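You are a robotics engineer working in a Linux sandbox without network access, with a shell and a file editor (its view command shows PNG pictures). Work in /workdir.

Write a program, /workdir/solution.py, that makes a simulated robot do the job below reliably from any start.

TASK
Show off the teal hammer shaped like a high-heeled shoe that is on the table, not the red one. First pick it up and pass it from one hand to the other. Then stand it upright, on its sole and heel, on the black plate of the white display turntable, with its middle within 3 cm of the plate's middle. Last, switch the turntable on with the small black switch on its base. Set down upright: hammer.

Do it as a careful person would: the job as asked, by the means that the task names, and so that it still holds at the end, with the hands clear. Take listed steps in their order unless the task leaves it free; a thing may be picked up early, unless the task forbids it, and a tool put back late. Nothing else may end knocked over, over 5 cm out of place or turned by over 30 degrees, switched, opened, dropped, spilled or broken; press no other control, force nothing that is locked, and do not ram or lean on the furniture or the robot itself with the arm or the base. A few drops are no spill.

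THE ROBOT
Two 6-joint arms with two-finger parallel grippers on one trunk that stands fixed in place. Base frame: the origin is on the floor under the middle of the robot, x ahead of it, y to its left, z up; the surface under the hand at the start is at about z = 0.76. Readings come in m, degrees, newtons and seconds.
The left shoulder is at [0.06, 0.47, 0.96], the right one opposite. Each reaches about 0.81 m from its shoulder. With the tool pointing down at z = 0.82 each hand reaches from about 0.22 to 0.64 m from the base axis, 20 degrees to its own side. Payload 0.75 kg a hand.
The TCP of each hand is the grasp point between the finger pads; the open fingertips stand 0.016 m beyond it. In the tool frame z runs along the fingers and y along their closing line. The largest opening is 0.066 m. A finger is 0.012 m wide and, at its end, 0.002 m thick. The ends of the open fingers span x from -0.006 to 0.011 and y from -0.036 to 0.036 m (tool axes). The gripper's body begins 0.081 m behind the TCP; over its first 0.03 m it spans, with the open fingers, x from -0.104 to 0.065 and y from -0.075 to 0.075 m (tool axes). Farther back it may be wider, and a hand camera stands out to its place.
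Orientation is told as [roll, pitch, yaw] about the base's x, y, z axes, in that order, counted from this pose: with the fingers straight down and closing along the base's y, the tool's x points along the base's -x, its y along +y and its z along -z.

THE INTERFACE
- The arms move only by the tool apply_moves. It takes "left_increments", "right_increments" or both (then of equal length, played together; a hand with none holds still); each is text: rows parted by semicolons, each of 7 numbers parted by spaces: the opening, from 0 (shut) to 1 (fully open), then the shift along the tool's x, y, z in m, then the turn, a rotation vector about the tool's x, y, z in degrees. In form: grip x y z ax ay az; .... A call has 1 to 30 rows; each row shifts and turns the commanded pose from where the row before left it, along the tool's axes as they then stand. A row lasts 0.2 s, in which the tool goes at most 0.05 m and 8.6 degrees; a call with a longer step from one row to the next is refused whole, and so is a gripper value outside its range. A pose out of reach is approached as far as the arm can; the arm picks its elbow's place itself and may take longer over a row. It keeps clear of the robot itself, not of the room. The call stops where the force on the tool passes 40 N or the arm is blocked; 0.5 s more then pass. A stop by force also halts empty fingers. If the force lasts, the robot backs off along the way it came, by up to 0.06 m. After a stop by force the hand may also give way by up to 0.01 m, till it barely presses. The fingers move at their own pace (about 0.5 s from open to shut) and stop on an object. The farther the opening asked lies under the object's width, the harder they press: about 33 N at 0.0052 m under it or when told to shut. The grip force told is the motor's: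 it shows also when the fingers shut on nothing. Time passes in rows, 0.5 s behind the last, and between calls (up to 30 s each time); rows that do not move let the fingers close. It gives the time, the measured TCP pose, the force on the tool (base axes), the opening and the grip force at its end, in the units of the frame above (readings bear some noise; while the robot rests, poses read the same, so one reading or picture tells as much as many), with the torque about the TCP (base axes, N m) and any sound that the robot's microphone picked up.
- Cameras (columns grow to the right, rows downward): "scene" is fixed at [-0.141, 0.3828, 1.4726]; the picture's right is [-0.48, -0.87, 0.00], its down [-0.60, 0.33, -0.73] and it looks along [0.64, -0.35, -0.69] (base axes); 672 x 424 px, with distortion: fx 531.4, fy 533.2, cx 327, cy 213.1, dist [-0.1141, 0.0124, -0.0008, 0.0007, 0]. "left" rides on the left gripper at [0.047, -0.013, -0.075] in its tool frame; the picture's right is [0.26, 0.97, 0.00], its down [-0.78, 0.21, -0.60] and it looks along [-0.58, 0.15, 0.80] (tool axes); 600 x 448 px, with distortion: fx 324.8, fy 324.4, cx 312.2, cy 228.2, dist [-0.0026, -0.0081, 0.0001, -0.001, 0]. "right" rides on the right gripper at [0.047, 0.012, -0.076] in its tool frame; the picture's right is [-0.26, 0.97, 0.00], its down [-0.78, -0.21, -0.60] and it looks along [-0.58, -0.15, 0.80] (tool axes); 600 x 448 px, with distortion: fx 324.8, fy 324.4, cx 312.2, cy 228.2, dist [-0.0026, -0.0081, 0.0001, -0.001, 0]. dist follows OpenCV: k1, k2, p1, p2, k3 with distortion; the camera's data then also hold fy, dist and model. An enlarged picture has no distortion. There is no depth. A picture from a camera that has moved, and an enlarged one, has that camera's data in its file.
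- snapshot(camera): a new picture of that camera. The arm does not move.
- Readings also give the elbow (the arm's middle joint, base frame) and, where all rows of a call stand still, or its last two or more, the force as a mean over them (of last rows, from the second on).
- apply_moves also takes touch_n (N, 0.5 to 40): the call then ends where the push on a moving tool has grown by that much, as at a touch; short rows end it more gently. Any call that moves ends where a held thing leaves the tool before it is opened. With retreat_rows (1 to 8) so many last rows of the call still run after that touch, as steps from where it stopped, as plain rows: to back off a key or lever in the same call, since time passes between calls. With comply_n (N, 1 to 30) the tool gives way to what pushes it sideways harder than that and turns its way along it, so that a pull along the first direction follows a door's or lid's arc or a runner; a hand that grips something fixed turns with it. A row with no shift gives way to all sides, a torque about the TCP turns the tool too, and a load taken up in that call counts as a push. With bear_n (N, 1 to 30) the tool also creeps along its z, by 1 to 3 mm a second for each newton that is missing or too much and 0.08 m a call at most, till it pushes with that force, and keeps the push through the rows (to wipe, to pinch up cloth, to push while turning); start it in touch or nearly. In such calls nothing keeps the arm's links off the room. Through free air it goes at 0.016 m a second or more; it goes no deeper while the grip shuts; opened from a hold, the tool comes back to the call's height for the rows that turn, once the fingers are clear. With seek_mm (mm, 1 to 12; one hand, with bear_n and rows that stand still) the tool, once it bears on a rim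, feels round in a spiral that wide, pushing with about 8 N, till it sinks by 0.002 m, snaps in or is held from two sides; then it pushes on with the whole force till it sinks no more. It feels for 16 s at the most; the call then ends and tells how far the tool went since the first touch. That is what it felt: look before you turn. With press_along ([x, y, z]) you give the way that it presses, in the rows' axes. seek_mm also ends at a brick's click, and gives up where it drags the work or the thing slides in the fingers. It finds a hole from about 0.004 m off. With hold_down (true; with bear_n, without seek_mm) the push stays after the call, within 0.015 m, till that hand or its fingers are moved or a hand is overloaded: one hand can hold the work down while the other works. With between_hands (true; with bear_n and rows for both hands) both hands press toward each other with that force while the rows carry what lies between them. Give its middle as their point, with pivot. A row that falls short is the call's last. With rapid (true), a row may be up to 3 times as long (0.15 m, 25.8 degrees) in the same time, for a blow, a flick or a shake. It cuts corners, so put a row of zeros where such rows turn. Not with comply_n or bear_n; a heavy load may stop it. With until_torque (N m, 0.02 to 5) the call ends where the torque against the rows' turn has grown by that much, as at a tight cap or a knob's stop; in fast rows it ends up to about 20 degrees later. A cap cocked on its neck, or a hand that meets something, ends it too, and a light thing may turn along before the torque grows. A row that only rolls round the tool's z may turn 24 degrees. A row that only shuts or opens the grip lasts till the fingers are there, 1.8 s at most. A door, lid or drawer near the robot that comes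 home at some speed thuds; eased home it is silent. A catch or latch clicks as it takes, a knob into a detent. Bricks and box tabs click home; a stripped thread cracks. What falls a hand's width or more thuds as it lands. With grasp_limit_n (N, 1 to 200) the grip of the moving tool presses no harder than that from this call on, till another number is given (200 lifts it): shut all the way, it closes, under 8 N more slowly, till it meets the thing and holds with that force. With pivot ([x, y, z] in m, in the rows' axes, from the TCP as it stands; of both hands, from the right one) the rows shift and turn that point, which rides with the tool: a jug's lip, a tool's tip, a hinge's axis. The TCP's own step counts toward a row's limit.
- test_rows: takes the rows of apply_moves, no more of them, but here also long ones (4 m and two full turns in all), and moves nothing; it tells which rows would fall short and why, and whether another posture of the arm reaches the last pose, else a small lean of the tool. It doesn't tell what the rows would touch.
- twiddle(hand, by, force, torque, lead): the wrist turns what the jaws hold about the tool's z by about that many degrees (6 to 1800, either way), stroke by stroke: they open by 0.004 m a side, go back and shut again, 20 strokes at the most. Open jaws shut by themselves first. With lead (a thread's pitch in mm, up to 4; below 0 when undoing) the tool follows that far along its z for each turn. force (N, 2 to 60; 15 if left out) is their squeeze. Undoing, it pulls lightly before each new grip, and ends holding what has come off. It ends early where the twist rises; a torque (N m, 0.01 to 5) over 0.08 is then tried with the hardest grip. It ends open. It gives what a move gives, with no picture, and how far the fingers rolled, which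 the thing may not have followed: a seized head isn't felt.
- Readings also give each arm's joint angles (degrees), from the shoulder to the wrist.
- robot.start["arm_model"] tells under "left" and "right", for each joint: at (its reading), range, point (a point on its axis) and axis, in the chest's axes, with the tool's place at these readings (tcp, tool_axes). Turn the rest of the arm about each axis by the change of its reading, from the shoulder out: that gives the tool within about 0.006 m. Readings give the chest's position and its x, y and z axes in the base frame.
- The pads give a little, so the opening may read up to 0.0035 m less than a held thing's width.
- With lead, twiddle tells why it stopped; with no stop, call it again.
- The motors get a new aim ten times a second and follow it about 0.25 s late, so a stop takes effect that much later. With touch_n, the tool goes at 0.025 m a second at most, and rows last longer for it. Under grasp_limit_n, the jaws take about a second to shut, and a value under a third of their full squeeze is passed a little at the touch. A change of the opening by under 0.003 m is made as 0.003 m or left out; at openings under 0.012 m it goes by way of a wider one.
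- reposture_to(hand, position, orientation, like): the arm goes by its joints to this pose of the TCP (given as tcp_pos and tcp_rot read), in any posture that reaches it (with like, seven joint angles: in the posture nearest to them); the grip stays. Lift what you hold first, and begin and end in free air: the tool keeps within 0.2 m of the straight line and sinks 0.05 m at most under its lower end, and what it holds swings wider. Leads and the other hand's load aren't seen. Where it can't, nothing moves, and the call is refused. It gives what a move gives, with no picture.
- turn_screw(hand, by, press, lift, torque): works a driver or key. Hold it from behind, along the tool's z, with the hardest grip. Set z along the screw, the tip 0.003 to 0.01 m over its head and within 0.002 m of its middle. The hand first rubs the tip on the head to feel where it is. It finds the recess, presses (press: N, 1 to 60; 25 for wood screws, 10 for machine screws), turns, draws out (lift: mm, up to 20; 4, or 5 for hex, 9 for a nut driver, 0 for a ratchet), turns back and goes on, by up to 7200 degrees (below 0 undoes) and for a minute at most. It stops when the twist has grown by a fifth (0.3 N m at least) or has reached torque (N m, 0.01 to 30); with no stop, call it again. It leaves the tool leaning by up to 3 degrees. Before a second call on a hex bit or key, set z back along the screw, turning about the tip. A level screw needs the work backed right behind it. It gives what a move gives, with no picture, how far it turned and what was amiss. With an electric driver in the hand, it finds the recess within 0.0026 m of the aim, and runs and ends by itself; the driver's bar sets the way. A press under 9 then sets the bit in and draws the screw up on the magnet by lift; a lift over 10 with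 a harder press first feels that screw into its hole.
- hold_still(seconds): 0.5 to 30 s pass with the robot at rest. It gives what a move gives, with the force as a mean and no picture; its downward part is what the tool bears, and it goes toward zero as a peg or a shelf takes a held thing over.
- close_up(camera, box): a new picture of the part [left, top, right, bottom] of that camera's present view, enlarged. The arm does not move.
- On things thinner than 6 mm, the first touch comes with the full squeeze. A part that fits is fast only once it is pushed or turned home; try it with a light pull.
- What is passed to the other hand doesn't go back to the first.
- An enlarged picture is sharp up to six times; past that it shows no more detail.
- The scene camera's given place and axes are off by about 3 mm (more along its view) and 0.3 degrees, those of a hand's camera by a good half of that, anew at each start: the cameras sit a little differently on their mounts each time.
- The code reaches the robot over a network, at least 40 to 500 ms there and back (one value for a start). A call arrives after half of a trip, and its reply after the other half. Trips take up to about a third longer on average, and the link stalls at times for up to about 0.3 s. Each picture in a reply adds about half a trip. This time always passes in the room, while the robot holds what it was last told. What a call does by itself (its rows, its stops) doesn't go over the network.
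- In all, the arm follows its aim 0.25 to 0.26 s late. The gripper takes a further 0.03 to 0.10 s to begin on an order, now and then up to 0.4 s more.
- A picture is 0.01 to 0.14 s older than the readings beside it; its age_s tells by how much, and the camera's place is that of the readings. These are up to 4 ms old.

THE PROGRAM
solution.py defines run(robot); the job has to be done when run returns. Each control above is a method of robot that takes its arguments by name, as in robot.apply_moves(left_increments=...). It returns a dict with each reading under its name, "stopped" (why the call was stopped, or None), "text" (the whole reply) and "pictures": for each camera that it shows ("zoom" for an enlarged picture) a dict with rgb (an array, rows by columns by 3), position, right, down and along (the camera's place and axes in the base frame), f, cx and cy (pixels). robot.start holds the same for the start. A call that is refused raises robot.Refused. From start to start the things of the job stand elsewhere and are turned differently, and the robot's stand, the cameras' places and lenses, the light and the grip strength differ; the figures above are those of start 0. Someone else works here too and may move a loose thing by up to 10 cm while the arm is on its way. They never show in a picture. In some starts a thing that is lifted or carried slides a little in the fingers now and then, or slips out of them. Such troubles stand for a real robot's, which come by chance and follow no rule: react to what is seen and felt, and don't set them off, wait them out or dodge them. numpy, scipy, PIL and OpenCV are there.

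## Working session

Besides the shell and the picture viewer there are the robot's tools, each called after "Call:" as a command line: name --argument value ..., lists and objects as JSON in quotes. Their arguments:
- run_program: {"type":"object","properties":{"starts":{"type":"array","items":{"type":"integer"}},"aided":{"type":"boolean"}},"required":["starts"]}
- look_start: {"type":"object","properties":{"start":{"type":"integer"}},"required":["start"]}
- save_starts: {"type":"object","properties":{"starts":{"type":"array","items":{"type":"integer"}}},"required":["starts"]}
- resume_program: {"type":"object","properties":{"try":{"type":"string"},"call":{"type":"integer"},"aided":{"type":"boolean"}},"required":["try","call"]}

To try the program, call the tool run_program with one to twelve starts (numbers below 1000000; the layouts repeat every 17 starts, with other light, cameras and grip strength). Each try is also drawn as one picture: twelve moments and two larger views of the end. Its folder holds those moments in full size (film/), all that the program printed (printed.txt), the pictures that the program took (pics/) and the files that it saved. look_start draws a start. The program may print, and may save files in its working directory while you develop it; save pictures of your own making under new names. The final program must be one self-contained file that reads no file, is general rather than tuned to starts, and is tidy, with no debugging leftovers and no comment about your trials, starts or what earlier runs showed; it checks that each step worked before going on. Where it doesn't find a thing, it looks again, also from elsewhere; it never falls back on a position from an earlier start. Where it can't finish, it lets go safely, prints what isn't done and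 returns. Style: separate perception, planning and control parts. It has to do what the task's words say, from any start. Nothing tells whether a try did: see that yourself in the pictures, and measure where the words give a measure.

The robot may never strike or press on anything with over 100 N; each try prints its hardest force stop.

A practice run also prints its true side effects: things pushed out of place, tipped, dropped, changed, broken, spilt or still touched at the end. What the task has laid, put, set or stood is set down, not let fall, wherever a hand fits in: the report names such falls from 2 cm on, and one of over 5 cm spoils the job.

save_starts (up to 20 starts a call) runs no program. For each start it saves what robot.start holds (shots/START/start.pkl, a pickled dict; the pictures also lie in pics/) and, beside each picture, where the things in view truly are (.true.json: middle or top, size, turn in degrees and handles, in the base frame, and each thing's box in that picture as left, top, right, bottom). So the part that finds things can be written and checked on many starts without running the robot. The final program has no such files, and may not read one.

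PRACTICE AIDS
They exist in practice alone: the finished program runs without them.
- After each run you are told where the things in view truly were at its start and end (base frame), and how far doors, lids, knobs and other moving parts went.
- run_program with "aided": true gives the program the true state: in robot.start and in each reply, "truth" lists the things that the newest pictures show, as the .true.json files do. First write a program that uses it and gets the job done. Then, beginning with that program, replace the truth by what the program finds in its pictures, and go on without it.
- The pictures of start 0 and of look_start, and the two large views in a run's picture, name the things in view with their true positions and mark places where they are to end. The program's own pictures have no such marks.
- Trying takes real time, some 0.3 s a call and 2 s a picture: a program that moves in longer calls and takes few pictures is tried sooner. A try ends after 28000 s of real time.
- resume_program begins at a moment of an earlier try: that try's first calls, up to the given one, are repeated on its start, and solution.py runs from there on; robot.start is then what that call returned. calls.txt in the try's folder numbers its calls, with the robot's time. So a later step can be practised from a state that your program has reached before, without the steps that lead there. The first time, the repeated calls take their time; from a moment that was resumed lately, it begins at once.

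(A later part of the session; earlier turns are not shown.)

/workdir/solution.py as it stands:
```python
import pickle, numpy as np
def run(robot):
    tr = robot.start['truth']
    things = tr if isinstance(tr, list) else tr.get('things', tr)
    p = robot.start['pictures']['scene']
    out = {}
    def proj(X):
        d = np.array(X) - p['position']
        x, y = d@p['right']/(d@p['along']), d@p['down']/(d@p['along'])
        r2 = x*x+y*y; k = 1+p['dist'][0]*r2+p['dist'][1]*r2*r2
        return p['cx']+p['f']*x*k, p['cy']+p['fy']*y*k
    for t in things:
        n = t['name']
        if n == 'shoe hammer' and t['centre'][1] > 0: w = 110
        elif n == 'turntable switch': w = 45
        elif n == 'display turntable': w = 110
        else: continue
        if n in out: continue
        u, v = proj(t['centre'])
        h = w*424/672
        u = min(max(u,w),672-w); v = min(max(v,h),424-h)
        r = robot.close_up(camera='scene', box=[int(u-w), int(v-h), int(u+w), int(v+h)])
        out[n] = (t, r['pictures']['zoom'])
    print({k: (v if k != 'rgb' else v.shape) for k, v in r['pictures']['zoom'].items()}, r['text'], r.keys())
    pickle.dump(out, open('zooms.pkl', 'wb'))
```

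View /workdir/dev/z.png

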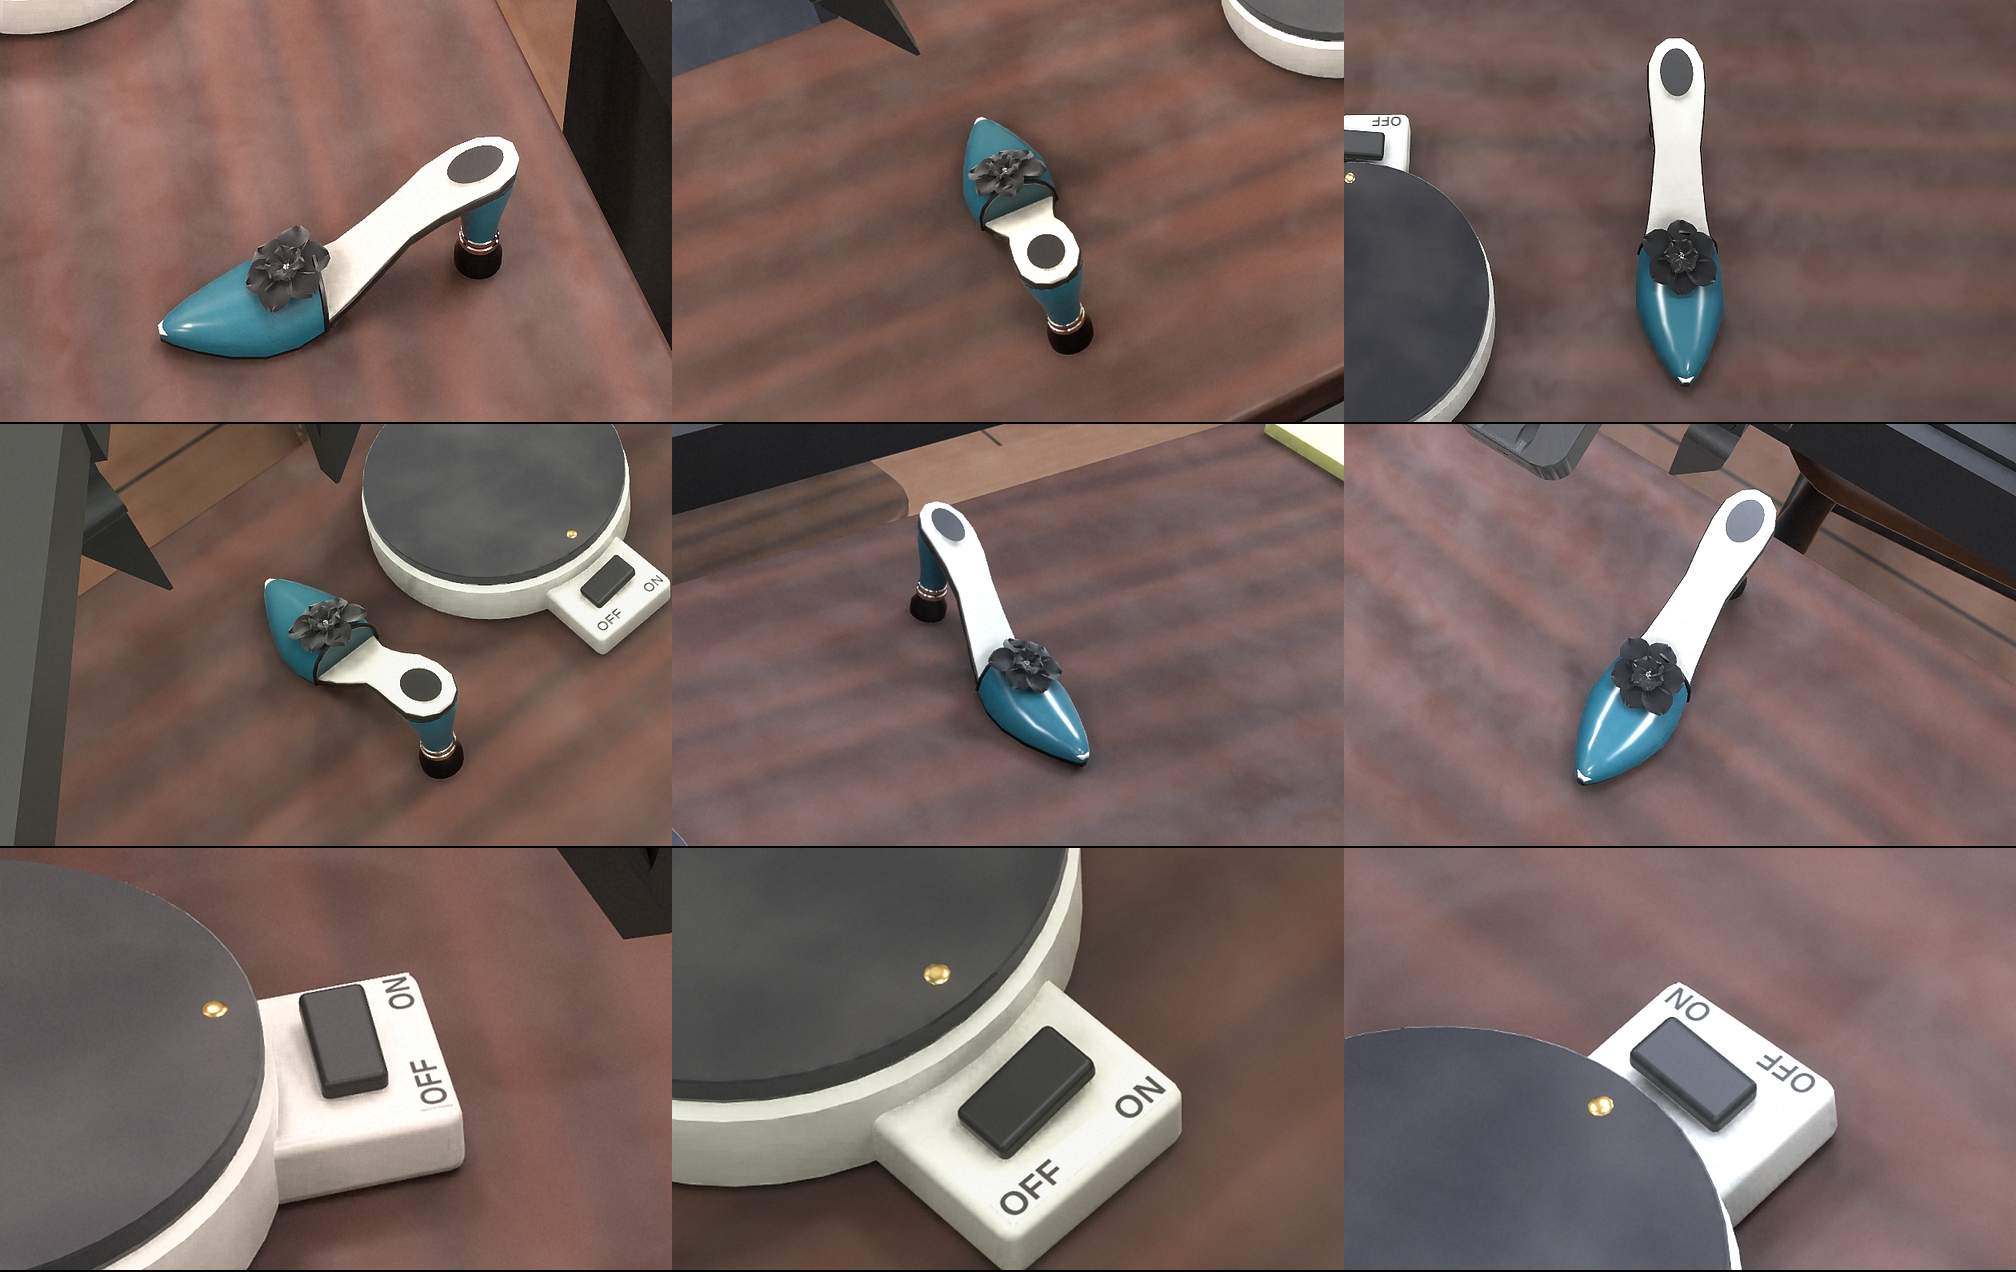

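```bash
cd /workdir; cat > dev/tri.py <<'EOF'
import pickle, numpy as np, cv2
np.set_printoptions(precision=4,suppress=True)
def load(i,n='shoe hammer'):
    t,p=pickle.load(open(f'runs/003_start{i}/zooms.pkl','rb'))[n]; return t,p
def ray(p,u,v):
    d=p['along']+p['right']*(u-p['cx'])/p['f']+p['down']*(v-p['cy'])/p['f']; return d/np.linalg.norm(d)
def tri(obs):
    A=np.zeros((3,3));b=np.zeros(3)
    for i,(u,v) in obs.items():
        t,p=load(i); o=p['position']-np.array([*t['centre'][:2],0.76]); d=ray(p,u,v)
        M=np.eye(3)-np.outer(d,d);A+=M;b+=M@o
    return np.linalg.solve(A,b)
def loc(j,u,v): return (u-672*(j%3),v-424*(j//3))
S=[8,0,10,15,6,16]
for name,pts in dict(tip=[(161,328),(980,120),(1686,381),(269,581),(1085,757),(1583,777)],
  oval=[(475,164),(1046,251),(1677,72),(420,685),(948,524),(1743,521)],
  flower=[(286,267),(1004,171),(1680,257),(325,622),(1027,666),(1649,675)],
  cap=[(478,260),(1070,333),None,(441,759),(928,606),None],
  ring=[(479,241),(1066,316),None,(438,744),(931,590),None]).items():
    print(name,tri({s:loc(j,*q) for j,(s,q) in enumerate(zip(S,pts)) if q}))
# orthographic-like resampling on the plane y=0 and z=const
t,p=load(8)
cv2.imwrite('dev/s8.png',cv2.resize(p['rgb'][100:400,130:560,::-1],None,fx=3,fy=3,interpolation=cv2.INTER_CUBIC))
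EOF
python3 dev/tri.py
```

```text
tip [0.083  0.0003 0.0117]
oval [-0.0646  0.0008  0.073 ]
flower [0.0243 0.0004 0.0326]
cap [-0.0703  0.0015  0.0059]
ring [-0.0698  0.0009  0.0201]
```

View /workdir/dev/s8.png

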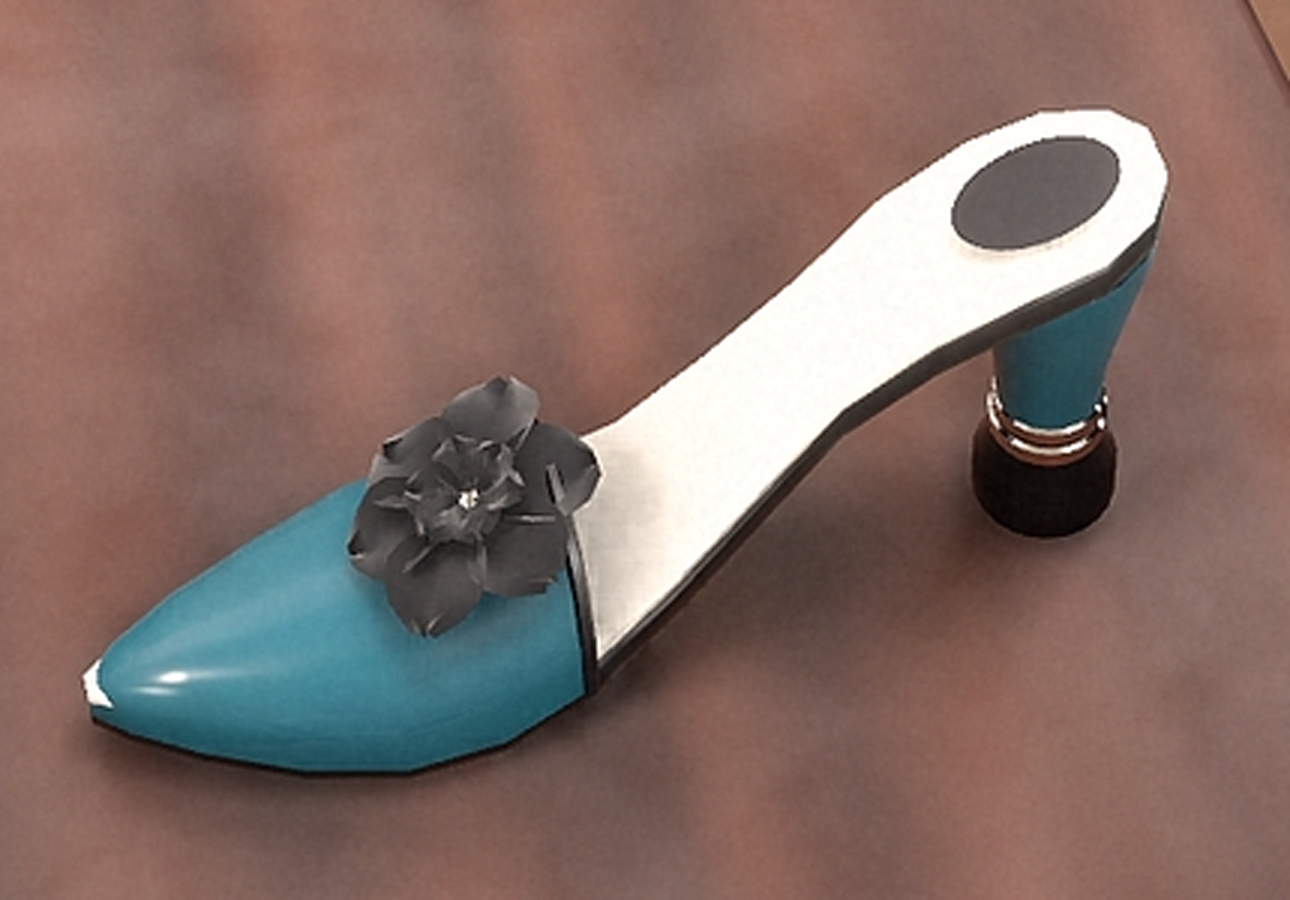

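```bash
cd /workdir; mkdir -p src; cat > src/a_geometry.py <<'EOF'
"""Pass the teal shoe hammer from hand to hand, stand it on the turntable and switch that on."""
from dataclasses import dataclass

import cv2
import numpy as np
from scipy.spatial.transform import Rotation

# ======================================================================================
# Geometry: poses are 4 x 4 matrices, angles are degrees unless said otherwise
# ======================================================================================

UP = np.array([0.0, 0.0, 1.0])


def unit(vector):
    vector = np.asarray(vector, float)
    return vector / max(np.linalg.norm(vector), 1e-12)


def pose(position=(0, 0, 0), turn=(0, 0, 0)):
    """Pose from a position and either a rotation vector or a rotation matrix."""
    turn = np.asarray(turn, float)
    result = np.eye(4)
    result[:3, :3] = turn if turn.ndim == 2 else Rotation.from_rotvec(turn, degrees=True).as_matrix()
    result[:3, 3] = position
    return result


def inverse(a):
    return pose(-a[:3, :3].T @ a[:3, 3], a[:3, :3].T)


def apply(a, points):
    return np.asarray(points, float) @ a[:3, :3].T + a[:3, 3]


def shifted(a, offset):
    return pose(offset) @ a


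def turned(a, turn, about):
    """The pose turned by a rotation vector (outer axes) about a point."""
    about = np.asarray(about, float)
    return pose(about, turn) @ pose(-about) @ a


def turn_between(a, b):
    """Rotation vector (outer axes) that takes the orientation of a to that of b."""
    return Rotation.from_matrix(b[:3, :3] @ a[:3, :3].T).as_rotvec(degrees=True)


def difference(a, b):
    """Distance and angle between two poses."""
    return np.linalg.norm(b[:3, 3] - a[:3, 3]), np.linalg.norm(turn_between(a, b))


def blend(a, b, share):
    return shifted(turned(a, share * turn_between(a, b), a[:3, 3]), share * (b[:3, 3] - a[:3, 3]))


def heading(vector):
    return np.degrees(np.arctan2(vector[1], vector[0]))


def angle_between(u, v):
    return np.degrees(np.arccos(np.clip(unit(u) @ unit(v), -1, 1)))


EOF
cat > src/b_mesh.py <<'EOF'
# ======================================================================================
# Shapes of the things and of the hand
# ======================================================================================

NOTHING, DARK, WHITE, TEAL, OTHER = range(5)


class Mesh:
    """Triangles with a colour class each, and the edges between them."""

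    def __init__(self, *parts):
        vertices, faces, colours = [], [], []
        for part_vertices, part_faces, part_colours in parts:
            faces.append(part_faces + sum(map(len, vertices)))
            vertices.append(part_vertices)
            colours.append(part_colours)
        self.vertices, self.faces, self.colours = map(np.concatenate, (vertices, faces, colours))
        beside = {}
        for number, face in enumerate(self.faces.tolist()):
            for ends in zip(face, face[1:] + face[:1]):
                beside.setdefault(tuple(sorted(ends)), []).append(number)
        self.edges = np.array(list(beside))
        self.edge_faces = np.array([(both[0], both[-1]) for both in beside.values()])


def loft(rings, colours, closed=True):
    """Skin over a row of rings of points; colours broadcast over (band, side)."""
    rings = np.asarray(rings, float)
    count, size = rings.shape[:2]
    sides = size if closed else size - 1
    band, side = np.mgrid[:count - 1, :sides]
    a, b = band * size + side, band * size + (side + 1) % size
    faces = np.stack([a, b, b + size, a, b + size, a + size], -1).reshape(-1, 3)
    return rings.reshape(-1, 3), faces, np.broadcast_to(colours, a.shape).repeat(2)


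def lathe(profile, colours, sides, place=np.eye(4), stretch=1.0):
    """Body of revolution about z from rows of (radius, height)."""
    angles = np.arange(sides) * 2 * np.pi / sides
    rings = [[(stretch * r * np.cos(t), r * np.sin(t), z) for t in angles] for r, z in profile]
    return loft(apply(place, rings), np.reshape(colours, (-1, 1)))


def block(low, high, colour, place=np.eye(4)):
    low, high = np.array(low), np.array(high)
    middle = (low + high) / 2
    rim = [(low[0], low[1]), (high[0], low[1]), (high[0], high[1]), (low[0], high[1])]
    rings = [[(*middle[:2], low[2])] * 4, [(*xy, low[2]) for xy in rim],
             [(*xy, high[2]) for xy in rim], [(*middle[:2], high[2])] * 4]
    return loft(apply(place, rings), colour)


EOF
cat > src/c_vision.py <<'EOF'
# ======================================================================================
# Perception
# ======================================================================================

class View:
    """One picture without distortion, its camera, and how teal and how white each pixel is."""

    def __init__(self, picture):
        self.focal = np.array([picture["f"], picture.get("fy", picture["f"])], float)
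        self.centre = np.array([picture["cx"], picture["cy"]], float)
        axes = np.column_stack([picture["right"], picture["down"], picture["along"]])
        self.pose = pose(picture["position"], Rotation.from_matrix(axes).as_matrix())
        self.rgb = np.ascontiguousarray(picture["rgb"], np.uint8)
        self.size = np.array(self.rgb.shape[1::-1])
        self.distortion = np.array(picture.get("dist", np.zeros(5)), float)
        smooth = cv2.GaussianBlur(self.rgb.astype(np.float32), (0, 0), 0.7)
        red, green, blue = np.moveaxis(smooth, -1, 0)
        cool = np.minimum(green, blue) - red - np.maximum(0, blue - 1.35 * green)
        self.teal = np.clip(3.0 * cool / (green + 25), 0, 1)
        self.white = smooth.min(-1) / 160

    def pixels(self, local):
        """Pixels of points given in the camera's frame."""
        flat = local[..., :2] / np.maximum(local[..., 2:], 1e-4)
        return flat * self.focal + self.centre

    def rays(self, pixels):
        flat = (np.asarray(pixels, float) - self.centre) / self.focal
        return np.concatenate([flat, np.ones_like(flat[..., :1])], -1)

    def distorted(self, pixels):
        """Where ideal pixels lie in the picture as it was taken."""
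        x, y = np.moveaxis((pixels - self.centre) / self.focal, -1, 0)
        k1, k2, p1, p2, k3 = self.distortion
        r2 = x * x + y * y
        gain = 1 + r2 * (k1 + r2 * (k2 + r2 * k3))
        bent = np.stack([x * gain + 2 * p1 * x * y + p2 * (r2 + 2 * x * x),
                         y * gain + 2 * p2 * x * y + p1 * (r2 + 2 * y * y)], -1)
        return np.where(r2[..., None] < 2.0, bent * self.focal + self.centre, -99.0)

    def contains(self, pixels, margin=2):
        real = self.distorted(pixels)
        return np.all((real >= margin) & (real < self.size - 1 - margin), -1)

    def sample(self, channel, pixels):
        real = self.distorted(pixels).astype(np.float32).reshape(len(pixels), -1, 2)
        values = cv2.remap(channel, real, None, cv2.INTER_LINEAR, borderMode=cv2.BORDER_REPLICATE)
        return values.reshape(pixels.shape[:-1])


def cast(triangles, colours, rays):
    """Colour class and depth of the nearest triangle (camera frame) along each ray."""
    a, b, c = triangles.transpose(1, 0, 2)
    planes = np.stack([np.cross(b, c), np.cross(c, a), np.cross(a, b)])
    volume = np.sum(a * planes[0], -1)
    real = np.abs(volume) > 1e-13
    planes = (planes[:, real] / volume[real, None]).astype(np.float32)
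    u, v, w = (rays.astype(np.float32) @ plane.T for plane in planes)
    nearness = np.where((u >= 0) & (v >= 0) & (w >= 0), u + v + w, 0)
    best = nearness.argmax(1)
    nearest = nearness[np.arange(len(rays)), best]
    return np.where(nearest > 0, colours[real][best], NOTHING), 1 / np.maximum(nearest, 1e-6)


@dataclass
class Outline:
    """Points on the visible borders of a thing's teal and white faces."""
    points: np.ndarray      # in the thing's frame
    normals: np.ndarray     # in the picture, pointing out of the coloured face
    teal: np.ndarray        # whether the face is teal rather than white
    edges: np.ndarray
    shares: np.ndarray


def outline(mesh, in_camera, view, count=260):
    local = apply(in_camera, mesh.vertices)
    triangles = local[mesh.faces]
    facing = np.sum(triangles[:, 0] * np.cross(triangles[:, 1], triangles[:, 2]), -1) > 0
    first, second = mesh.edge_faces.T
    border = (first == second) | (facing[first] != facing[second]) | (mesh.colours[first] != mesh.colours[second])
    edges = mesh.edges[border & (local[mesh.edges, 2].min(1) > 0.01)]
    ends = view.pixels(local[edges])
    along = ends[:, 1] - ends[:, 0]
    lengths = np.linalg.norm(along, axis=1)
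    reach = np.cumsum(np.minimum(lengths, 200) * view.contains(ends, -100).any(1))
    if not len(reach) or reach[-1] < 1:
        return None
    marks = (np.arange(2 * count) + 0.5) * reach[-1] / (2 * count)
    which = np.searchsorted(reach, marks)
    shares = 1 - ((reach[which] - marks) / np.minimum(lengths[which], 200))[:, None]
    points = mesh.vertices[edges[which, 0]] * (1 - shares) + mesh.vertices[edges[which, 1]] * shares
    seen = apply(in_camera, points)
    pixels = view.pixels(seen)
    normals = along[which, ::-1] * [1, -1] / lengths[which, None]
    (ahead, ahead_depth), (behind, behind_depth) = (
        cast(triangles, mesh.colours, view.rays(pixels + side * 0.3 * normals)) for side in (1, -1))
    teal = (ahead == TEAL) | (behind == TEAL)
    wanted = np.where(teal, TEAL, WHITE)
    good = (ahead == wanted) != (behind == wanted)
    good &= (np.minimum(ahead_depth, behind_depth) > seen[:, 2] - 0.002) & (ahead != OTHER) & (behind != OTHER)
    good &= view.contains(pixels, 3)
    normals = np.where((ahead == wanted)[:, None], -normals, normals)
    return Outline(points[good], normals[good], teal[good], edges[which][good], shares[good])


def find_borders(view, pixels, line, reach):
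    """For each outline point: how far along its normal the picture's border lies, and how sharp it is."""
    step = max(0.5, reach / 12)
    offsets = np.arange(-18, 19) * step
    path = pixels[:, None] + offsets[None, :, None] * line.normals[:, None]
    profile = np.where(line.teal[:, None], view.sample(view.teal, path), view.sample(view.white, path))
    drop = (profile[:, :-4] + profile[:, 1:-3] - profile[:, 3:-1] - profile[:, 4:]) / 2
    offsets = offsets[2:-2]
    best = np.argmax((np.minimum(drop, 0.6) + 0.1 * drop) * np.exp(-0.5 * (offsets / (1.2 * reach)) ** 2), 1)
    rows = np.arange(len(pixels))
    for _ in range(3):
        best = np.clip(best, 1, len(offsets) - 2)
        best = best + np.argmax(drop[rows[:, None], best[:, None] + [-1, 0, 1]], 1) - 1
    best = np.clip(best, 1, len(offsets) - 2)
    before, peak, after = (drop[rows, best + k] for k in (-1, 0, 1))
    between = np.clip(0.5 * (before - after) / np.minimum(before - 2 * peak + after, -1e-6), -1, 1)
    return offsets[best] + between * step, peak


EOF
cat > dev/lib.py <<'EOF'
import glob, os
_ns = {}
for f in sorted(glob.glob('/workdir/src/[a-y]_*.py')):
    exec(compile(open(f).read(), f, 'exec'), globals())
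np.set_printoptions(precision=4, suppress=True, linewidth=160)
def draw(view, mesh, T, scale=1, img=None):
    img = view.rgb.copy() if img is None else img
    if scale != 1 and img.shape == view.rgb.shape: img = cv2.resize(img, None, fx=scale, fy=scale, interpolation=cv2.INTER_CUBIC)
    C = inverse(view.pose) @ T
    o = outline(mesh, C, view, 400)
    if o is not None and len(o.points):
        for p, t in zip(view.distorted(view.pixels(apply(C, o.points))), o.teal):
            q = (p + 0.5) * scale - 0.5
            cv2.circle(img, (int(round(q[0])), int(round(q[1]))), 1, (255, 255, 0) if t else (255, 0, 255), -1)
    return img
def sheet(imgs, path, cols=3):
    h = max(i.shape[0] for i in imgs); w = max(i.shape[1] for i in imgs)
    W = np.zeros((h * ((len(imgs) + cols - 1) // cols), w * cols, 3), np.uint8)
    for j, i in enumerate(imgs): W[h*(j//cols):h*(j//cols)+i.shape[0], w*(j%cols):w*(j%cols)+i.shape[1]] = i
    cv2.imwrite(path, W[..., ::-1])
EOF
cat > dev/fitshoe.py <<'EOF'
import sys; sys.path.insert(0,'/workdir/dev')
from lib import *
import pickle
from scipy.optimize import least_squares
P0=dict(
 sx=np.array([-84,-80,-72,-62,-52,-42,-31,-20,-10,0,10,20,31,42,53,64,75,84.]),
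 sw=np.array([5,11,14.5,14.8,14.2,13,12,12.6,14.3,16.5,19.5,22,23,22.5,19.5,15,9,2.5]),
 sz=np.array([75.5,75,73.5,71.5,68,62,52,40,28,17,10,7,6,6,6.5,7.5,9,11.]),
 th=np.array([5.]),
 vx=np.array([13,20,31,42,53,64,75,81.]), vh=np.array([22,23,22,20,17,13,7,2.]),
 hr=np.array([10,11,11,9,8.5,9,10.5,13.5]), hz=np.array([0,2,12,15,22,35,50,68.]), hx=np.array([-70.,-69]),
 fl=np.array([24,33,20,10.]), ov=np.array([-64.6,73,8.8,1.4,12]))
def build(P):
    x,w,z=P['sx'],P['sw'],P['sz']
    slope=np.gradient(z,x); n=np.stack([-slope,np.ones_like(x)],1)/np.hypot(slope,1)[:,None]
    t=P['th'][0]
    rings=[[(a,b,c),(a,-b,c),(a-t*m[0],-b,c-t*m[1]),(a-t*m[0],b,c-t*m[1])] for a,b,c,m in zip(x,w,z,n)]
    sole=loft(np.array(rings)/1000,[WHITE,DARK,DARK,DARK])
    ang=np.linspace(0,np.pi,9)
    vamp=loft(np.array([[(a,(np.interp(a,x,w)+0.4)*np.cos(q),np.interp(a,x,z)+0.1+h*np.sin(q)) for q in ang] for a,h in zip(P['vx'],P['vh'])])/1000,TEAL,closed=False)
    ang=np.arange(12)*np.pi/6
    rings=np.array([[(np.interp(h,[0,70],P['hx'])+r*np.cos(q),r*np.sin(q),h) for q in ang] for r,h in zip(P['hr'],P['hz'])])
    rings[-1,:,2]=np.interp(rings[-1,:,0],x,z)-t+0.5
    heel=loft(rings/1000,np.array([DARK,DARK,DARK,OTHER,TEAL,TEAL,TEAL])[:,None])
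    f=P['fl']; flower=lathe([(0,-0.004),(f[2]/1000,0),(0,0.003)],OTHER,10,pose((f[0]/1000,0,f[1]/1000),(0,f[3],0)))
    o=P['ov']; oval=lathe([(o[2]/1000,0),(0,0.0002)],DARK,16,pose((o[0]/1000,0,o[1]/1000),(0,o[4],0)),o[3])
    return sole,vamp,heel,flower,oval
keys=['sw','sz','th','vh','hr','hx','ov','vx','hz','sx']
sig=dict(sw=3,sz=6,th=1,vh=4,hr=2,hx=2,ov=np.array([2,1,2,.2,5]),vx=np.array([3]+[.01]*6+[3]),hz=np.array([.01]*4+[3,.01,.01,.01]),sx=np.array([.3]+[1.5]*16+[.3]))
def pack(P): return np.concatenate([P[k] for k in keys])
def unpack(v):
    P=dict(P0);i=0
    for k in keys: P[k]=v[i:i+len(P0[k])]; i+=len(P0[k])
    return P
def verts(P): return np.concatenate([p[0] for p in build(P)])
def fit(views,Ts,psig,P=P0):
    v=pack(P);v0=pack(P0);S=np.concatenate([np.broadcast_to(sig[k],P0[k].shape) for k in keys]); nv=len(v)
    d=np.zeros((len(views),6))
    for reach in [14,10,8,6,5,4,3,3,3]:
        mesh=Mesh(*build(unpack(v)));V0=mesh.vertices
        dV=np.stack([(verts(unpack(v+1e-3*e))-V0)/1e-3 for e in np.eye(nv)],-1)
        data=[]
        for w,T,dd in zip(views,Ts,d):
            C=inverse(w.pose)@T@pose(dd[:3],dd[3:]); o=outline(mesh,C,w,500); px=w.pixels(apply(C,o.points))
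            off,pk=find_borders(w,px,o,reach); g=pk>0.12
            data.append((o.points[g],(dV[o.edges[:,0]]*(1-o.shares[...,None])+dV[o.edges[:,1]]*o.shares[...,None])[g],(px+off[:,None]*o.normals)[g],o.normals[g]))
        def res(u):
            r=[]
            for k,(w,T,(pts,J,tg,nn)) in enumerate(zip(views,Ts,data)):
                dd=u[nv+6*k:nv+6*k+6]; C=inverse(w.pose)@T@pose(dd[:3],dd[3:])
                e=np.sum((w.pixels(apply(C,pts+J@(u[:nv]-v)))-tg)*nn,1); s=reach/3
                r.append(0.5*np.sign(e)*s*np.sqrt(np.log1p((e/s)**2))); r.append(dd/psig[k])
            Q=unpack(u[:nv]); sl=np.arctan2(np.diff(Q['sz']),np.diff(Q['sx']))
            r+= [(u[:nv]-v0)/S, np.diff(sl)/0.15, np.diff(Q['vh'],2)/2, [(Q['sz'][0]-75.8)/.3]]
            return np.concatenate(r)
        s=least_squares(res,np.concatenate([v,d.ravel()]),x_scale=np.concatenate([np.ones(nv),np.tile([1e-3]*3+[1]*3,len(views))]),max_nfev=6)
        v=s.x[:nv];d=s.x[nv:].reshape(-1,6); print(reach,round(s.cost,1),sum(len(x[0]) for x in data))
    return unpack(v),d
if __name__=='__main__':
    views=[];Ts=[]
    for i in [8,0,10,15,6,16]:
        t,p=pickle.load(open(f'runs/003_start{i}/zooms.pkl','rb'))['shoe hammer']
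        views.append(View(p));Ts.append(pose((*t['centre'][:2],0.76)))
    P,d=fit(views,Ts,[np.array([.004,.004,.004,.3,.3,.3])]*6)
    np.set_printoptions(precision=1)
    for k in P: print(k,P[k])
    print(d*[1000,1000,1000,1,1,1])
    pickle.dump(P,open('dev/P.pkl','wb'))
    m=Mesh(*build(P))
    sheet([draw(w,m,T@pose(dd[:3],dd[3:]))[:,130:560] for w,T,dd in zip(views,Ts,d)],'dev/fit.png')
EOF
time python3 dev/fitshoe.py
```

```text
14 401.1 1717
10 115.3 1692
8 90.0 1696
6 81.3 1719
5 81.3 1731
4 72.4 1754
3 63.6 1720
3 63.3 1697
3 64.3 1691
sx [-84.1 -80.4 -71.3 -61.8 -52.  -42.4 -30.9 -20.   -9.8   0.6  11.5  19.8  30.8  42.   53.   64.2  75.8  84. ]
sw [ 4.   9.9 14.6 15.2 14.7 13.7 12.1 13.2 14.5 16.1 20.4 22.  22.9 22.6 19.2 14.5  8.9  2.3]
sz [75.7 75.7 73.  70.2 66.3 60.7 50.9 39.5 29.  19.9 12.1  7.6  5.4  5.4  5.7  6.5  8.2 11.8]
th [5.9]
vx [12.  20.  31.  42.  53.  64.  75.  81.4]
vh [25.8 25.1 24.2 22.3 18.9 14.2  8.4  2.3]
hr [10.  11.  11.   9.   7.2  7.9 11.3 16.2]
hz [-0.   2.  12.  15.  22.2 35.  50.  68. ]
hx [-69.2 -68.4]
fl [24. 33. 20. 10.]
ov [-64.4  73.7   9.    1.5  14.7]
[[ 1.  -1.3  3.8 -0.3 -0.2 -0.2]
 [ 3.1 -0.2  2.3  0.  -0.2 -0.1]
 [-0.6  1.  -3.1  0.  -0.  -0. ]
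 [-6.5  2.2 -4.  -0.1  0.1 -0.1]
 [ 1.1 -1.4  3.4  0.1  0.2 -0.3]
 [ 2.6  2.4 -1.8 -0.1  0.  -0.1]]
real	0m7.071s
user	0m11.920s
sys	0m0.374s
```

View /workdir/dev/fit.png

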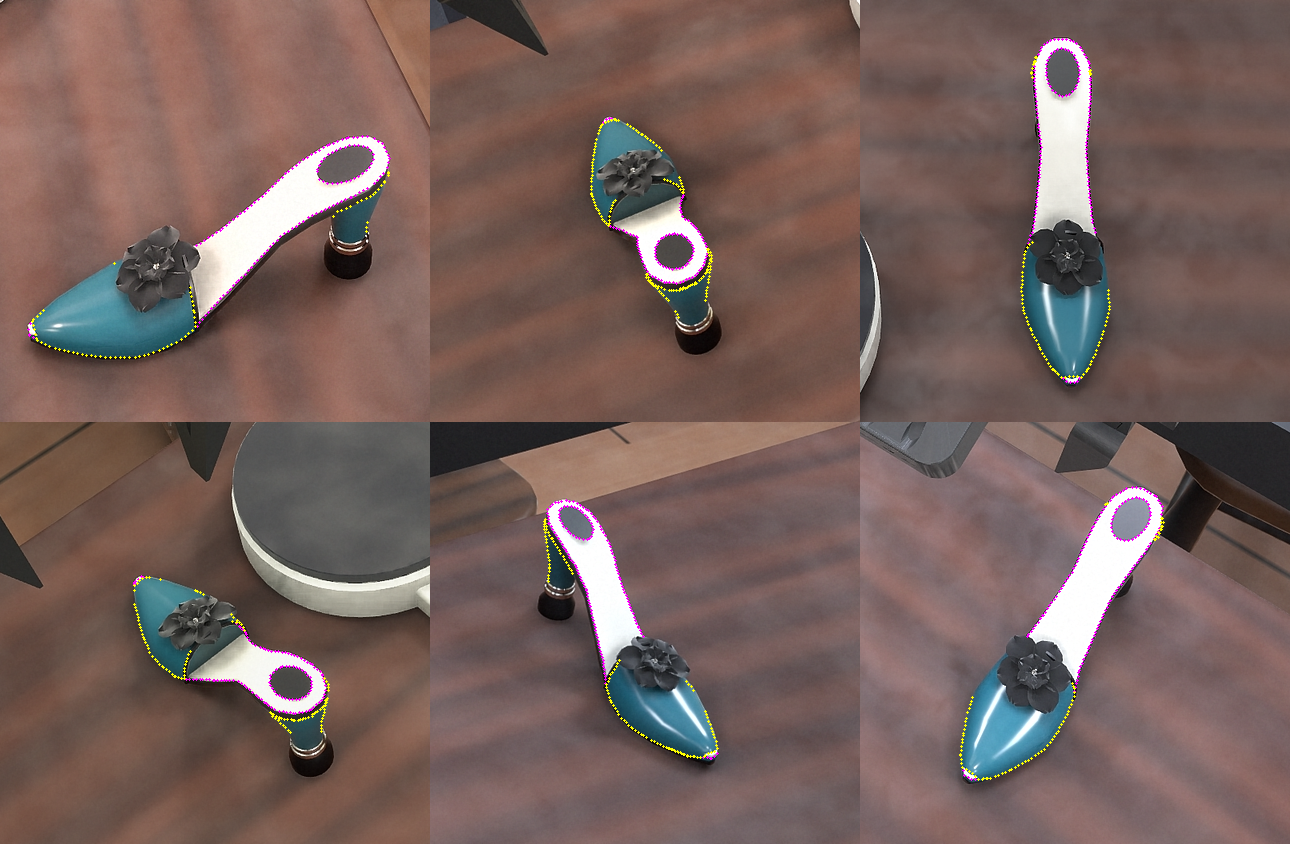

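```bash
cd /workdir; cat > dev/fittt.py <<'EOF'
import sys; sys.path.insert(0,'/workdir/dev')
from lib import *
import pickle
from scipy.optimize import least_squares
names='rb hb rp zp0 xt wt ht sx sl sw sh'.split()
v0=np.array([78,32,75,34,118,25,21,95,8,15,6.]);S=np.array([.3,.3,2,1,.3,3,3,.5,2,2,2])
def build(v):
    rb,hb,rp,zp0,xt,wt,ht,sx,sl,sw,sh=v/1000
    base=lathe([(rb,0),(rb,hb),(0,hb)],WHITE,32)
    plate=lathe([(rp,zp0),(rp,0.041),(0,0.041)],DARK,32)
    tab=block((0.07,-wt,0),(xt,wt,ht),WHITE)
    sw_=block((-sl,-sw,-0.004),(sl,sw,sh),DARK,pose((sx,0,0.021),(10,0,0)))
    return base,plate,tab,sw_
def verts(v): return np.concatenate([p[0] for p in build(v)])
views=[];Ts=[]
for i in [8,0,10,15,6,16]:
  for n in ('display turntable','turntable switch'):
    z=pickle.load(open(f'runs/003_start{i}/zooms.pkl','rb')); t=z['display turntable'][0]
    views.append(View(z[n][1]));Ts.append(pose((t['centre'][0]+0.02,t['centre'][1],0.76),(0,0,180)))
v=v0.copy();nv=len(v);d=np.zeros((6,6));psig=np.array([.004,.004,.004,.3,.3,.3])
for reach in [14,10,8,6,5,4,3,3,3]:
    mesh=Mesh(*build(v));V0=mesh.vertices
    dV=np.stack([(verts(v+1e-3*e)-V0)/1e-3 for e in np.eye(nv)],-1);data=[]
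    for k,(w,T) in enumerate(zip(views,Ts)):
        dd=d[k//2];rr=reach*(1+k%2)
        C=inverse(w.pose)@T@pose(dd[:3],dd[3:]); o=outline(mesh,C,w,500); px=w.pixels(apply(C,o.points))
        off,pk=find_borders(w,px,o,rr); g=pk>0.12
        data.append((o.points[g],(dV[o.edges[:,0]]*(1-o.shares[...,None])+dV[o.edges[:,1]]*o.shares[...,None])[g],(px+off[:,None]*o.normals)[g],o.normals[g]))
    def res(u):
        r=[(u[:nv]-v0)/S,(u[nv:].reshape(6,6)/psig).ravel()]
        for k,(w,T,(pts,J,tg,nn)) in enumerate(zip(views,Ts,data)):
            dd=u[nv:].reshape(6,6)[k//2]; C=inverse(w.pose)@T@pose(dd[:3],dd[3:])
            e=np.sum((w.pixels(apply(C,pts+J@(u[:nv]-v)))-tg)*nn,1)/(1+k%2); s=reach/3
            r.append(0.5*np.sign(e)*s*np.sqrt(np.log1p((e/s)**2)))
        return np.concatenate(r)
    s=least_squares(res,np.concatenate([v,d.ravel()]),x_scale=np.concatenate([np.ones(nv),np.tile([1e-3]*3+[1]*3,6)]),max_nfev=6)
    v=s.x[:nv];d=s.x[nv:].reshape(-1,6)
print(s.cost,dict(zip(names,v.round(1).tolist())));print((d*[1000,1000,1000,1,1,1]).round(1))
m=Mesh(*build(v))
sheet([draw(views[k],m,Ts[k]@pose(d[k//2,:3],d[k//2,3:]))[:,100:580] for k in (0,4,6,1,5,7)],'dev/fit.png')
EOF
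time python3 dev/fittt.py
```

```text
133.25620392916477 {'rb': 78.0, 'hb': 32.0, 'rp': 75.7, 'zp0': 30.6, 'xt': 117.8, 'wt': 27.3, 'ht': 17.2, 'sx': 95.5, 'sl': 7.4, 'sw': 14.4, 'sh': 4.6}
[[ 1.4  6.5  2.9 -0.2  0.4 -0.4]
 [-6.2  1.3  1.9 -0.1  0.2 -0.4]
 [ 2.4 -0.9 -5.5 -0.1  0.2 -0.2]
 [ 6.7 -1.8 -0.9 -0.1 -0.2 -0.5]
 [ 4.2 -3.8  0.3  0.1  0.1 -0.1]
 [ 0.5 -0.3 -3.9 -0.3  0.6 -0.2]]
real	0m3.501s
user	0m6.639s
sys	0m0.084s
```

View /workdir/dev/fit.png

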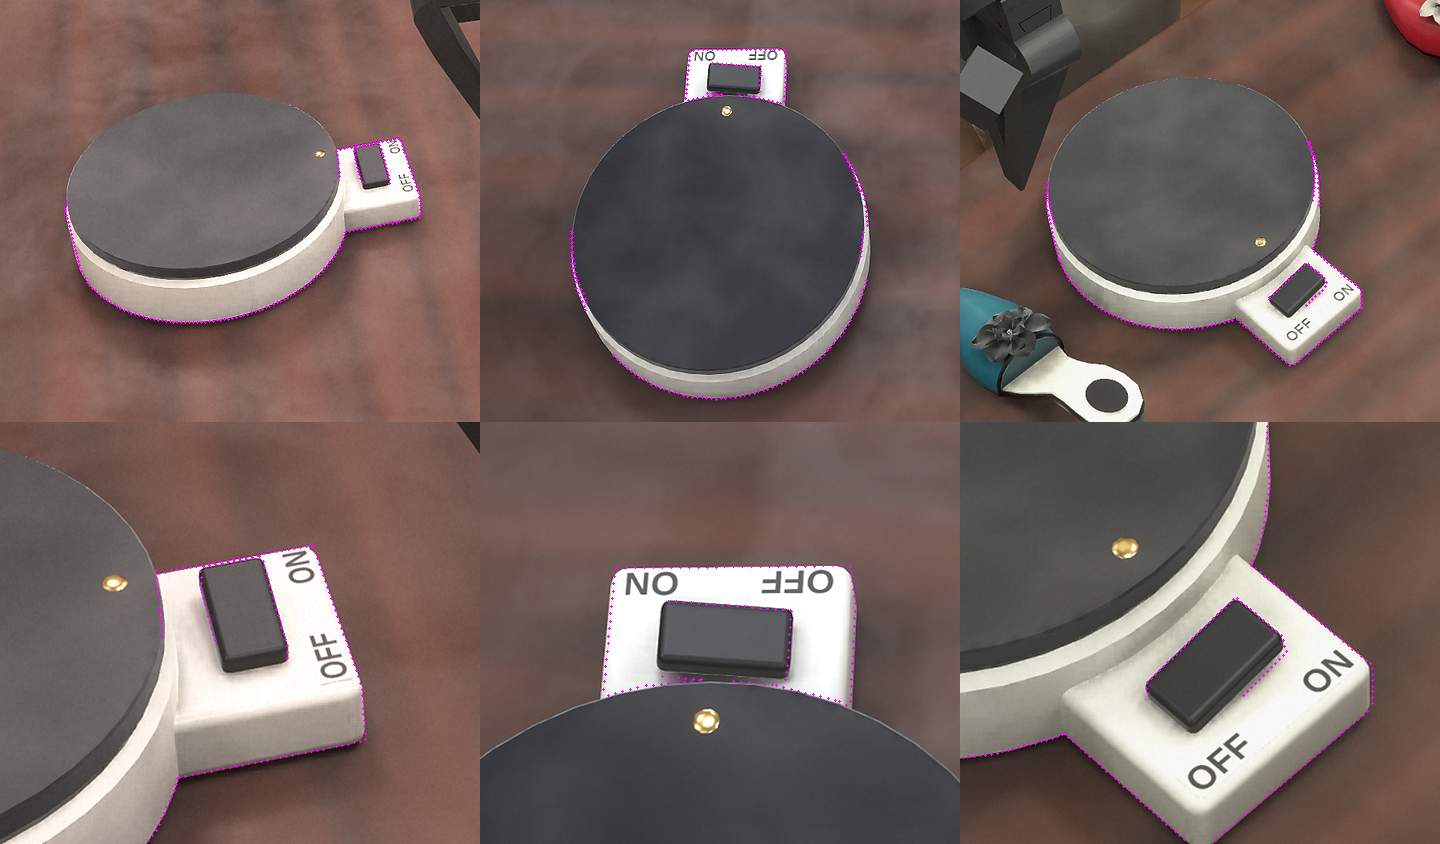

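```bash
cd /workdir; python3 - <<'EOF'
s=open('src/b_mesh.py').read()
s+='''def shoe_mesh():
    """The hammer in mm: x towards the toe, z up, the origin on the ground under its middle."""
    x, half, top = np.array([
        (-84.1, 4.0, 75.7), (-80.4, 9.9, 75.7), (-71.3, 14.6, 73.0), (-61.8, 15.2, 70.2), (-52.0, 14.7, 66.3),
        (-42.4, 13.7, 60.7), (-30.9, 12.1, 50.9), (-20.0, 13.2, 39.5), (-9.8, 14.5, 29.0), (0.6, 16.1, 19.9),
        (11.5, 20.4, 12.1), (19.8, 22.0, 7.6), (30.8, 22.9, 5.4), (42.0, 22.6, 5.4), (53.0, 19.2, 5.7),
        (64.2, 14.5, 6.5), (75.8, 8.9, 8.2), (84.0, 2.3, 11.8)]).T / 1000
    slope = np.arctan(np.gradient(top, x))
    under_x, under_z = x + 0.0055 * np.sin(slope), top - 0.0055 * np.cos(slope)
    sole = loft([[(a, w, b), (a, -w, b), (c, -w, d), (c, w, d)]
                 for a, w, b, c, d in zip(x, half, top, under_x, under_z)], [WHITE, DARK, DARK, DARK])
    arcs = np.array([(12, 25.8), (20, 25.1), (31, 24.2), (42, 22.3), (53, 18.9), (64, 14.2), (75, 8.4),
                     (81.4, 2.3)]) / 1000
    toe = loft([[(a, (np.interp(a, x, half) + 0.0004) * np.cos(t), np.interp(a, x, top) + 0.0001 + h * np.sin(t))
                 for t in np.linspace(0, np.pi, 9)] for a, h in arcs], TEAL, closed=False)
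    heel = lathe(np.array([(0, 0), (10.5, 0), (11, 12), (9, 15), (7.2, 22), (7.9, 35), (11.3, 50), (13.5, 67)]) / 1000,
                 [DARK, DARK, DARK, OTHER, TEAL, TEAL, TEAL], 12, pose((-0.0692, 0, 0)))
    flower = lathe([(0, -0.004), (0.021, 0), (0, 0.003)], OTHER, 10, pose((0.024, 0, 0.033), (0, 10, 0)))
    label = lathe([(0.009, 0), (0, 0.0002)], DARK, 16, pose((-0.0644, 0, 0.0737), (0, 14.7, 0)), stretch=1.5)
    return Mesh(sole, toe, heel, flower, label)


def turntable_mesh(rocked=10):
    """The turntable: x towards the switch, z up, the origin on the ground under the plate's middle."""
    base = lathe([(0.078, 0), (0.078, 0.031), (0, 0.031)], WHITE, 32)
    plate = lathe([(0.0755, 0.032), (0.0755, 0.041), (0, 0.041)], DARK, 32)
    tab = block((0.07, -0.0272, 0.0005), (0.1178, 0.0272, 0.018), WHITE)
    rocker = block((-0.0076, -0.0145, 0), (0.0076, 0.0145, 0.005), DARK, pose((0.095, 0, 0.021), (rocked, 0, 0)))
    return Mesh(base, plate, tab, rocker)


SHOE, TURNTABLE = shoe_mesh(), turntable_mesh()


'''
open('src/b_mesh.py','w').write(s)
EOF
cat > src/f_control.py <<'EOF'
# ======================================================================================
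# Control
# ======================================================================================

POINTING_DOWN = np.diag([-1.0, 1.0, -1.0])


class Hand:
    """One gripper: where it was told to be, and what was last read of it."""

    def __init__(self, robot, side):
        self.robot, self.side = robot, side
        self.read(robot.start)
        self.command = self.pose.copy()
        self.grip = 1.0

    def read(self, reply):
        if f"{self.side}_tcp_pos" not in reply:
            return
        axes = Rotation.from_euler("xyz", reply[f"{self.side}_tcp_rot"], degrees=True).as_matrix() @ POINTING_DOWN
        self.pose = pose(reply[f"{self.side}_tcp_pos"], axes)
        self.opening = reply[f"{self.side}_opening"]
        self.force = np.array(reply[f"{self.side}_wrist_force"])
        self.joints = np.array(reply[f"{self.side}_joint angles"])

    def rows(self, goal, step=0.035, turn=7.0):
        distance, angle = difference(self.command, goal)
        count = int(max(1, np.ceil(distance / step), np.ceil(angle / turn)))
        stops = [blend(self.command, goal, k / count) for k in range(count + 1)]
        steps = [inverse(a) @ b for a, b in zip(stops, stops[1:])]
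        return [[self.grip, *s[:3, 3], *turn_between(np.eye(4), s)] for s in steps]

    def go(self, goal, step=0.035, turn=7.0, **options):
        rows = self.rows(goal, step, turn)
        for first in range(0, len(rows), 30):
            text = "; ".join(" ".join(f"{v:.5f}" for v in row) for row in rows[first:first + 30])
            reply = self.robot.apply_moves(**{f"{self.side}_increments": text}, **options)
        self.command = goal
        self.read(reply)
        return reply


def tool_pose(position, azimuth=0.0, tilt=0.0, roll=0.0):
    """The tool pointing down, then tilted so that it points towards the azimuth."""
    axes = Rotation.from_euler("ZYZ", [azimuth, -tilt, roll], degrees=True).as_matrix() @ POINTING_DOWN
    return pose(position, axes)


EOF
cat > dev/build.py <<'EOF'
import sys, glob
parts = [open(f).read() for f in sorted(glob.glob('/workdir/src/[a-y]_*.py'))]
if len(sys.argv) > 1:
    parts += [open(f).read() for f in sys.argv[1:]]
else:
    parts += [open('/workdir/src/z_run.py').read()]
open('/workdir/solution.py', 'w').write(''.join(parts).rstrip() + '\n')
EOF
cat > dev/logtail.py <<'EOF'
import pickle as _pickle
np.set_printoptions(precision=4, suppress=True, linewidth=200)
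class Logged:
    def __init__(self, robot):
        self._r = robot; self.start = robot.start; self.Refused = robot.Refused; self.log = []; self.tag = ''
        self._keep('start', {}, robot.start)
    def _keep(self, name, args, reply):
        self.log.append((self.tag, name, args, reply))
        with open('log.pkl', 'ab') as f: _pickle.dump(self.log[-1], f)
    def __getattr__(self, name):
        def call(**k):
            r = getattr(self._r, name)(**k); self._keep(name, k, r); return r
        return call
def note(*a):
    with open('notes.txt', 'a') as f: print(*a, file=f)
def thing(reply, name, teal=True):
    c = [t for t in reply['truth'] if t['name'] == name]
    return max(c, key=lambda t: t['centre'][1]) if c else None
EOF
cat > dev/e1.py <<'EOF'
def run(robot):
    robot = Logged(robot)
    L, R = Hand(robot, 'left'), Hand(robot, 'right')
    t = thing(robot.start, 'shoe hammer'); S = pose((*t['centre'][:2], 0.76))
    c = np.array(thing(robot.start, 'turntable plate')['centre'])
    def go(h, T, tag, **k):
        robot.tag = tag
        r = h.go(T, **k)
        note(tag, r['time'], 'err mm', (1000*(h.pose[:3,3]-T[:3,3])).round(1), turn_between(T, h.pose).round(1), 'F', h.force, 'op', h.opening, r['stopped'], list(r['pictures']))
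        return r
    print(robot.test_rows(left_increments='1 0 0 0.01 0 0 0')['text'])
    r = go(L, L.command, 'still'); print(r['text'])
    go(L, L.command, 'still')
    for k, (p, az, tl) in enumerate([((0.33,0.15,0.95),0,0), ((0.35,0.15,0.92),-30,-15), ((0.35,0.15,0.92),-30,25), ((0.33,0.2,0.95),-60,20)]):
        if k == 0: go(R, tool_pose((0.35,-0.2,1.0),0,0), 'Raway')
        go(L, tool_pose(np.array(p)+[c[0]-0.47,c[1]-0.1,0], az, tl), f'Lview{k}')
        go(L, L.command, 'still')
    G = S @ tool_pose((-0.02, 0, 0.04), 0, 0)
    go(L, shifted(G, (0,0,0.13)), 'above')
    go(L, shifted(G, (0,0,0.06)), 'above2')
    for k, (p, az, tl) in enumerate([((0.33,-0.05,0.92),50,20), ((0.38,0.0,0.92),50,35), ((0.42,0.05,0.88),50,55)]):
        go(R, tool_pose(np.array(p)+[c[0]-0.47,c[1]-0.1,0], az, tl), f'Rview{k}')
        go(R, R.command, 'still')
EOF
python3 dev/build.py dev/logtail.py dev/e1.py
```

```text
(no output)
```

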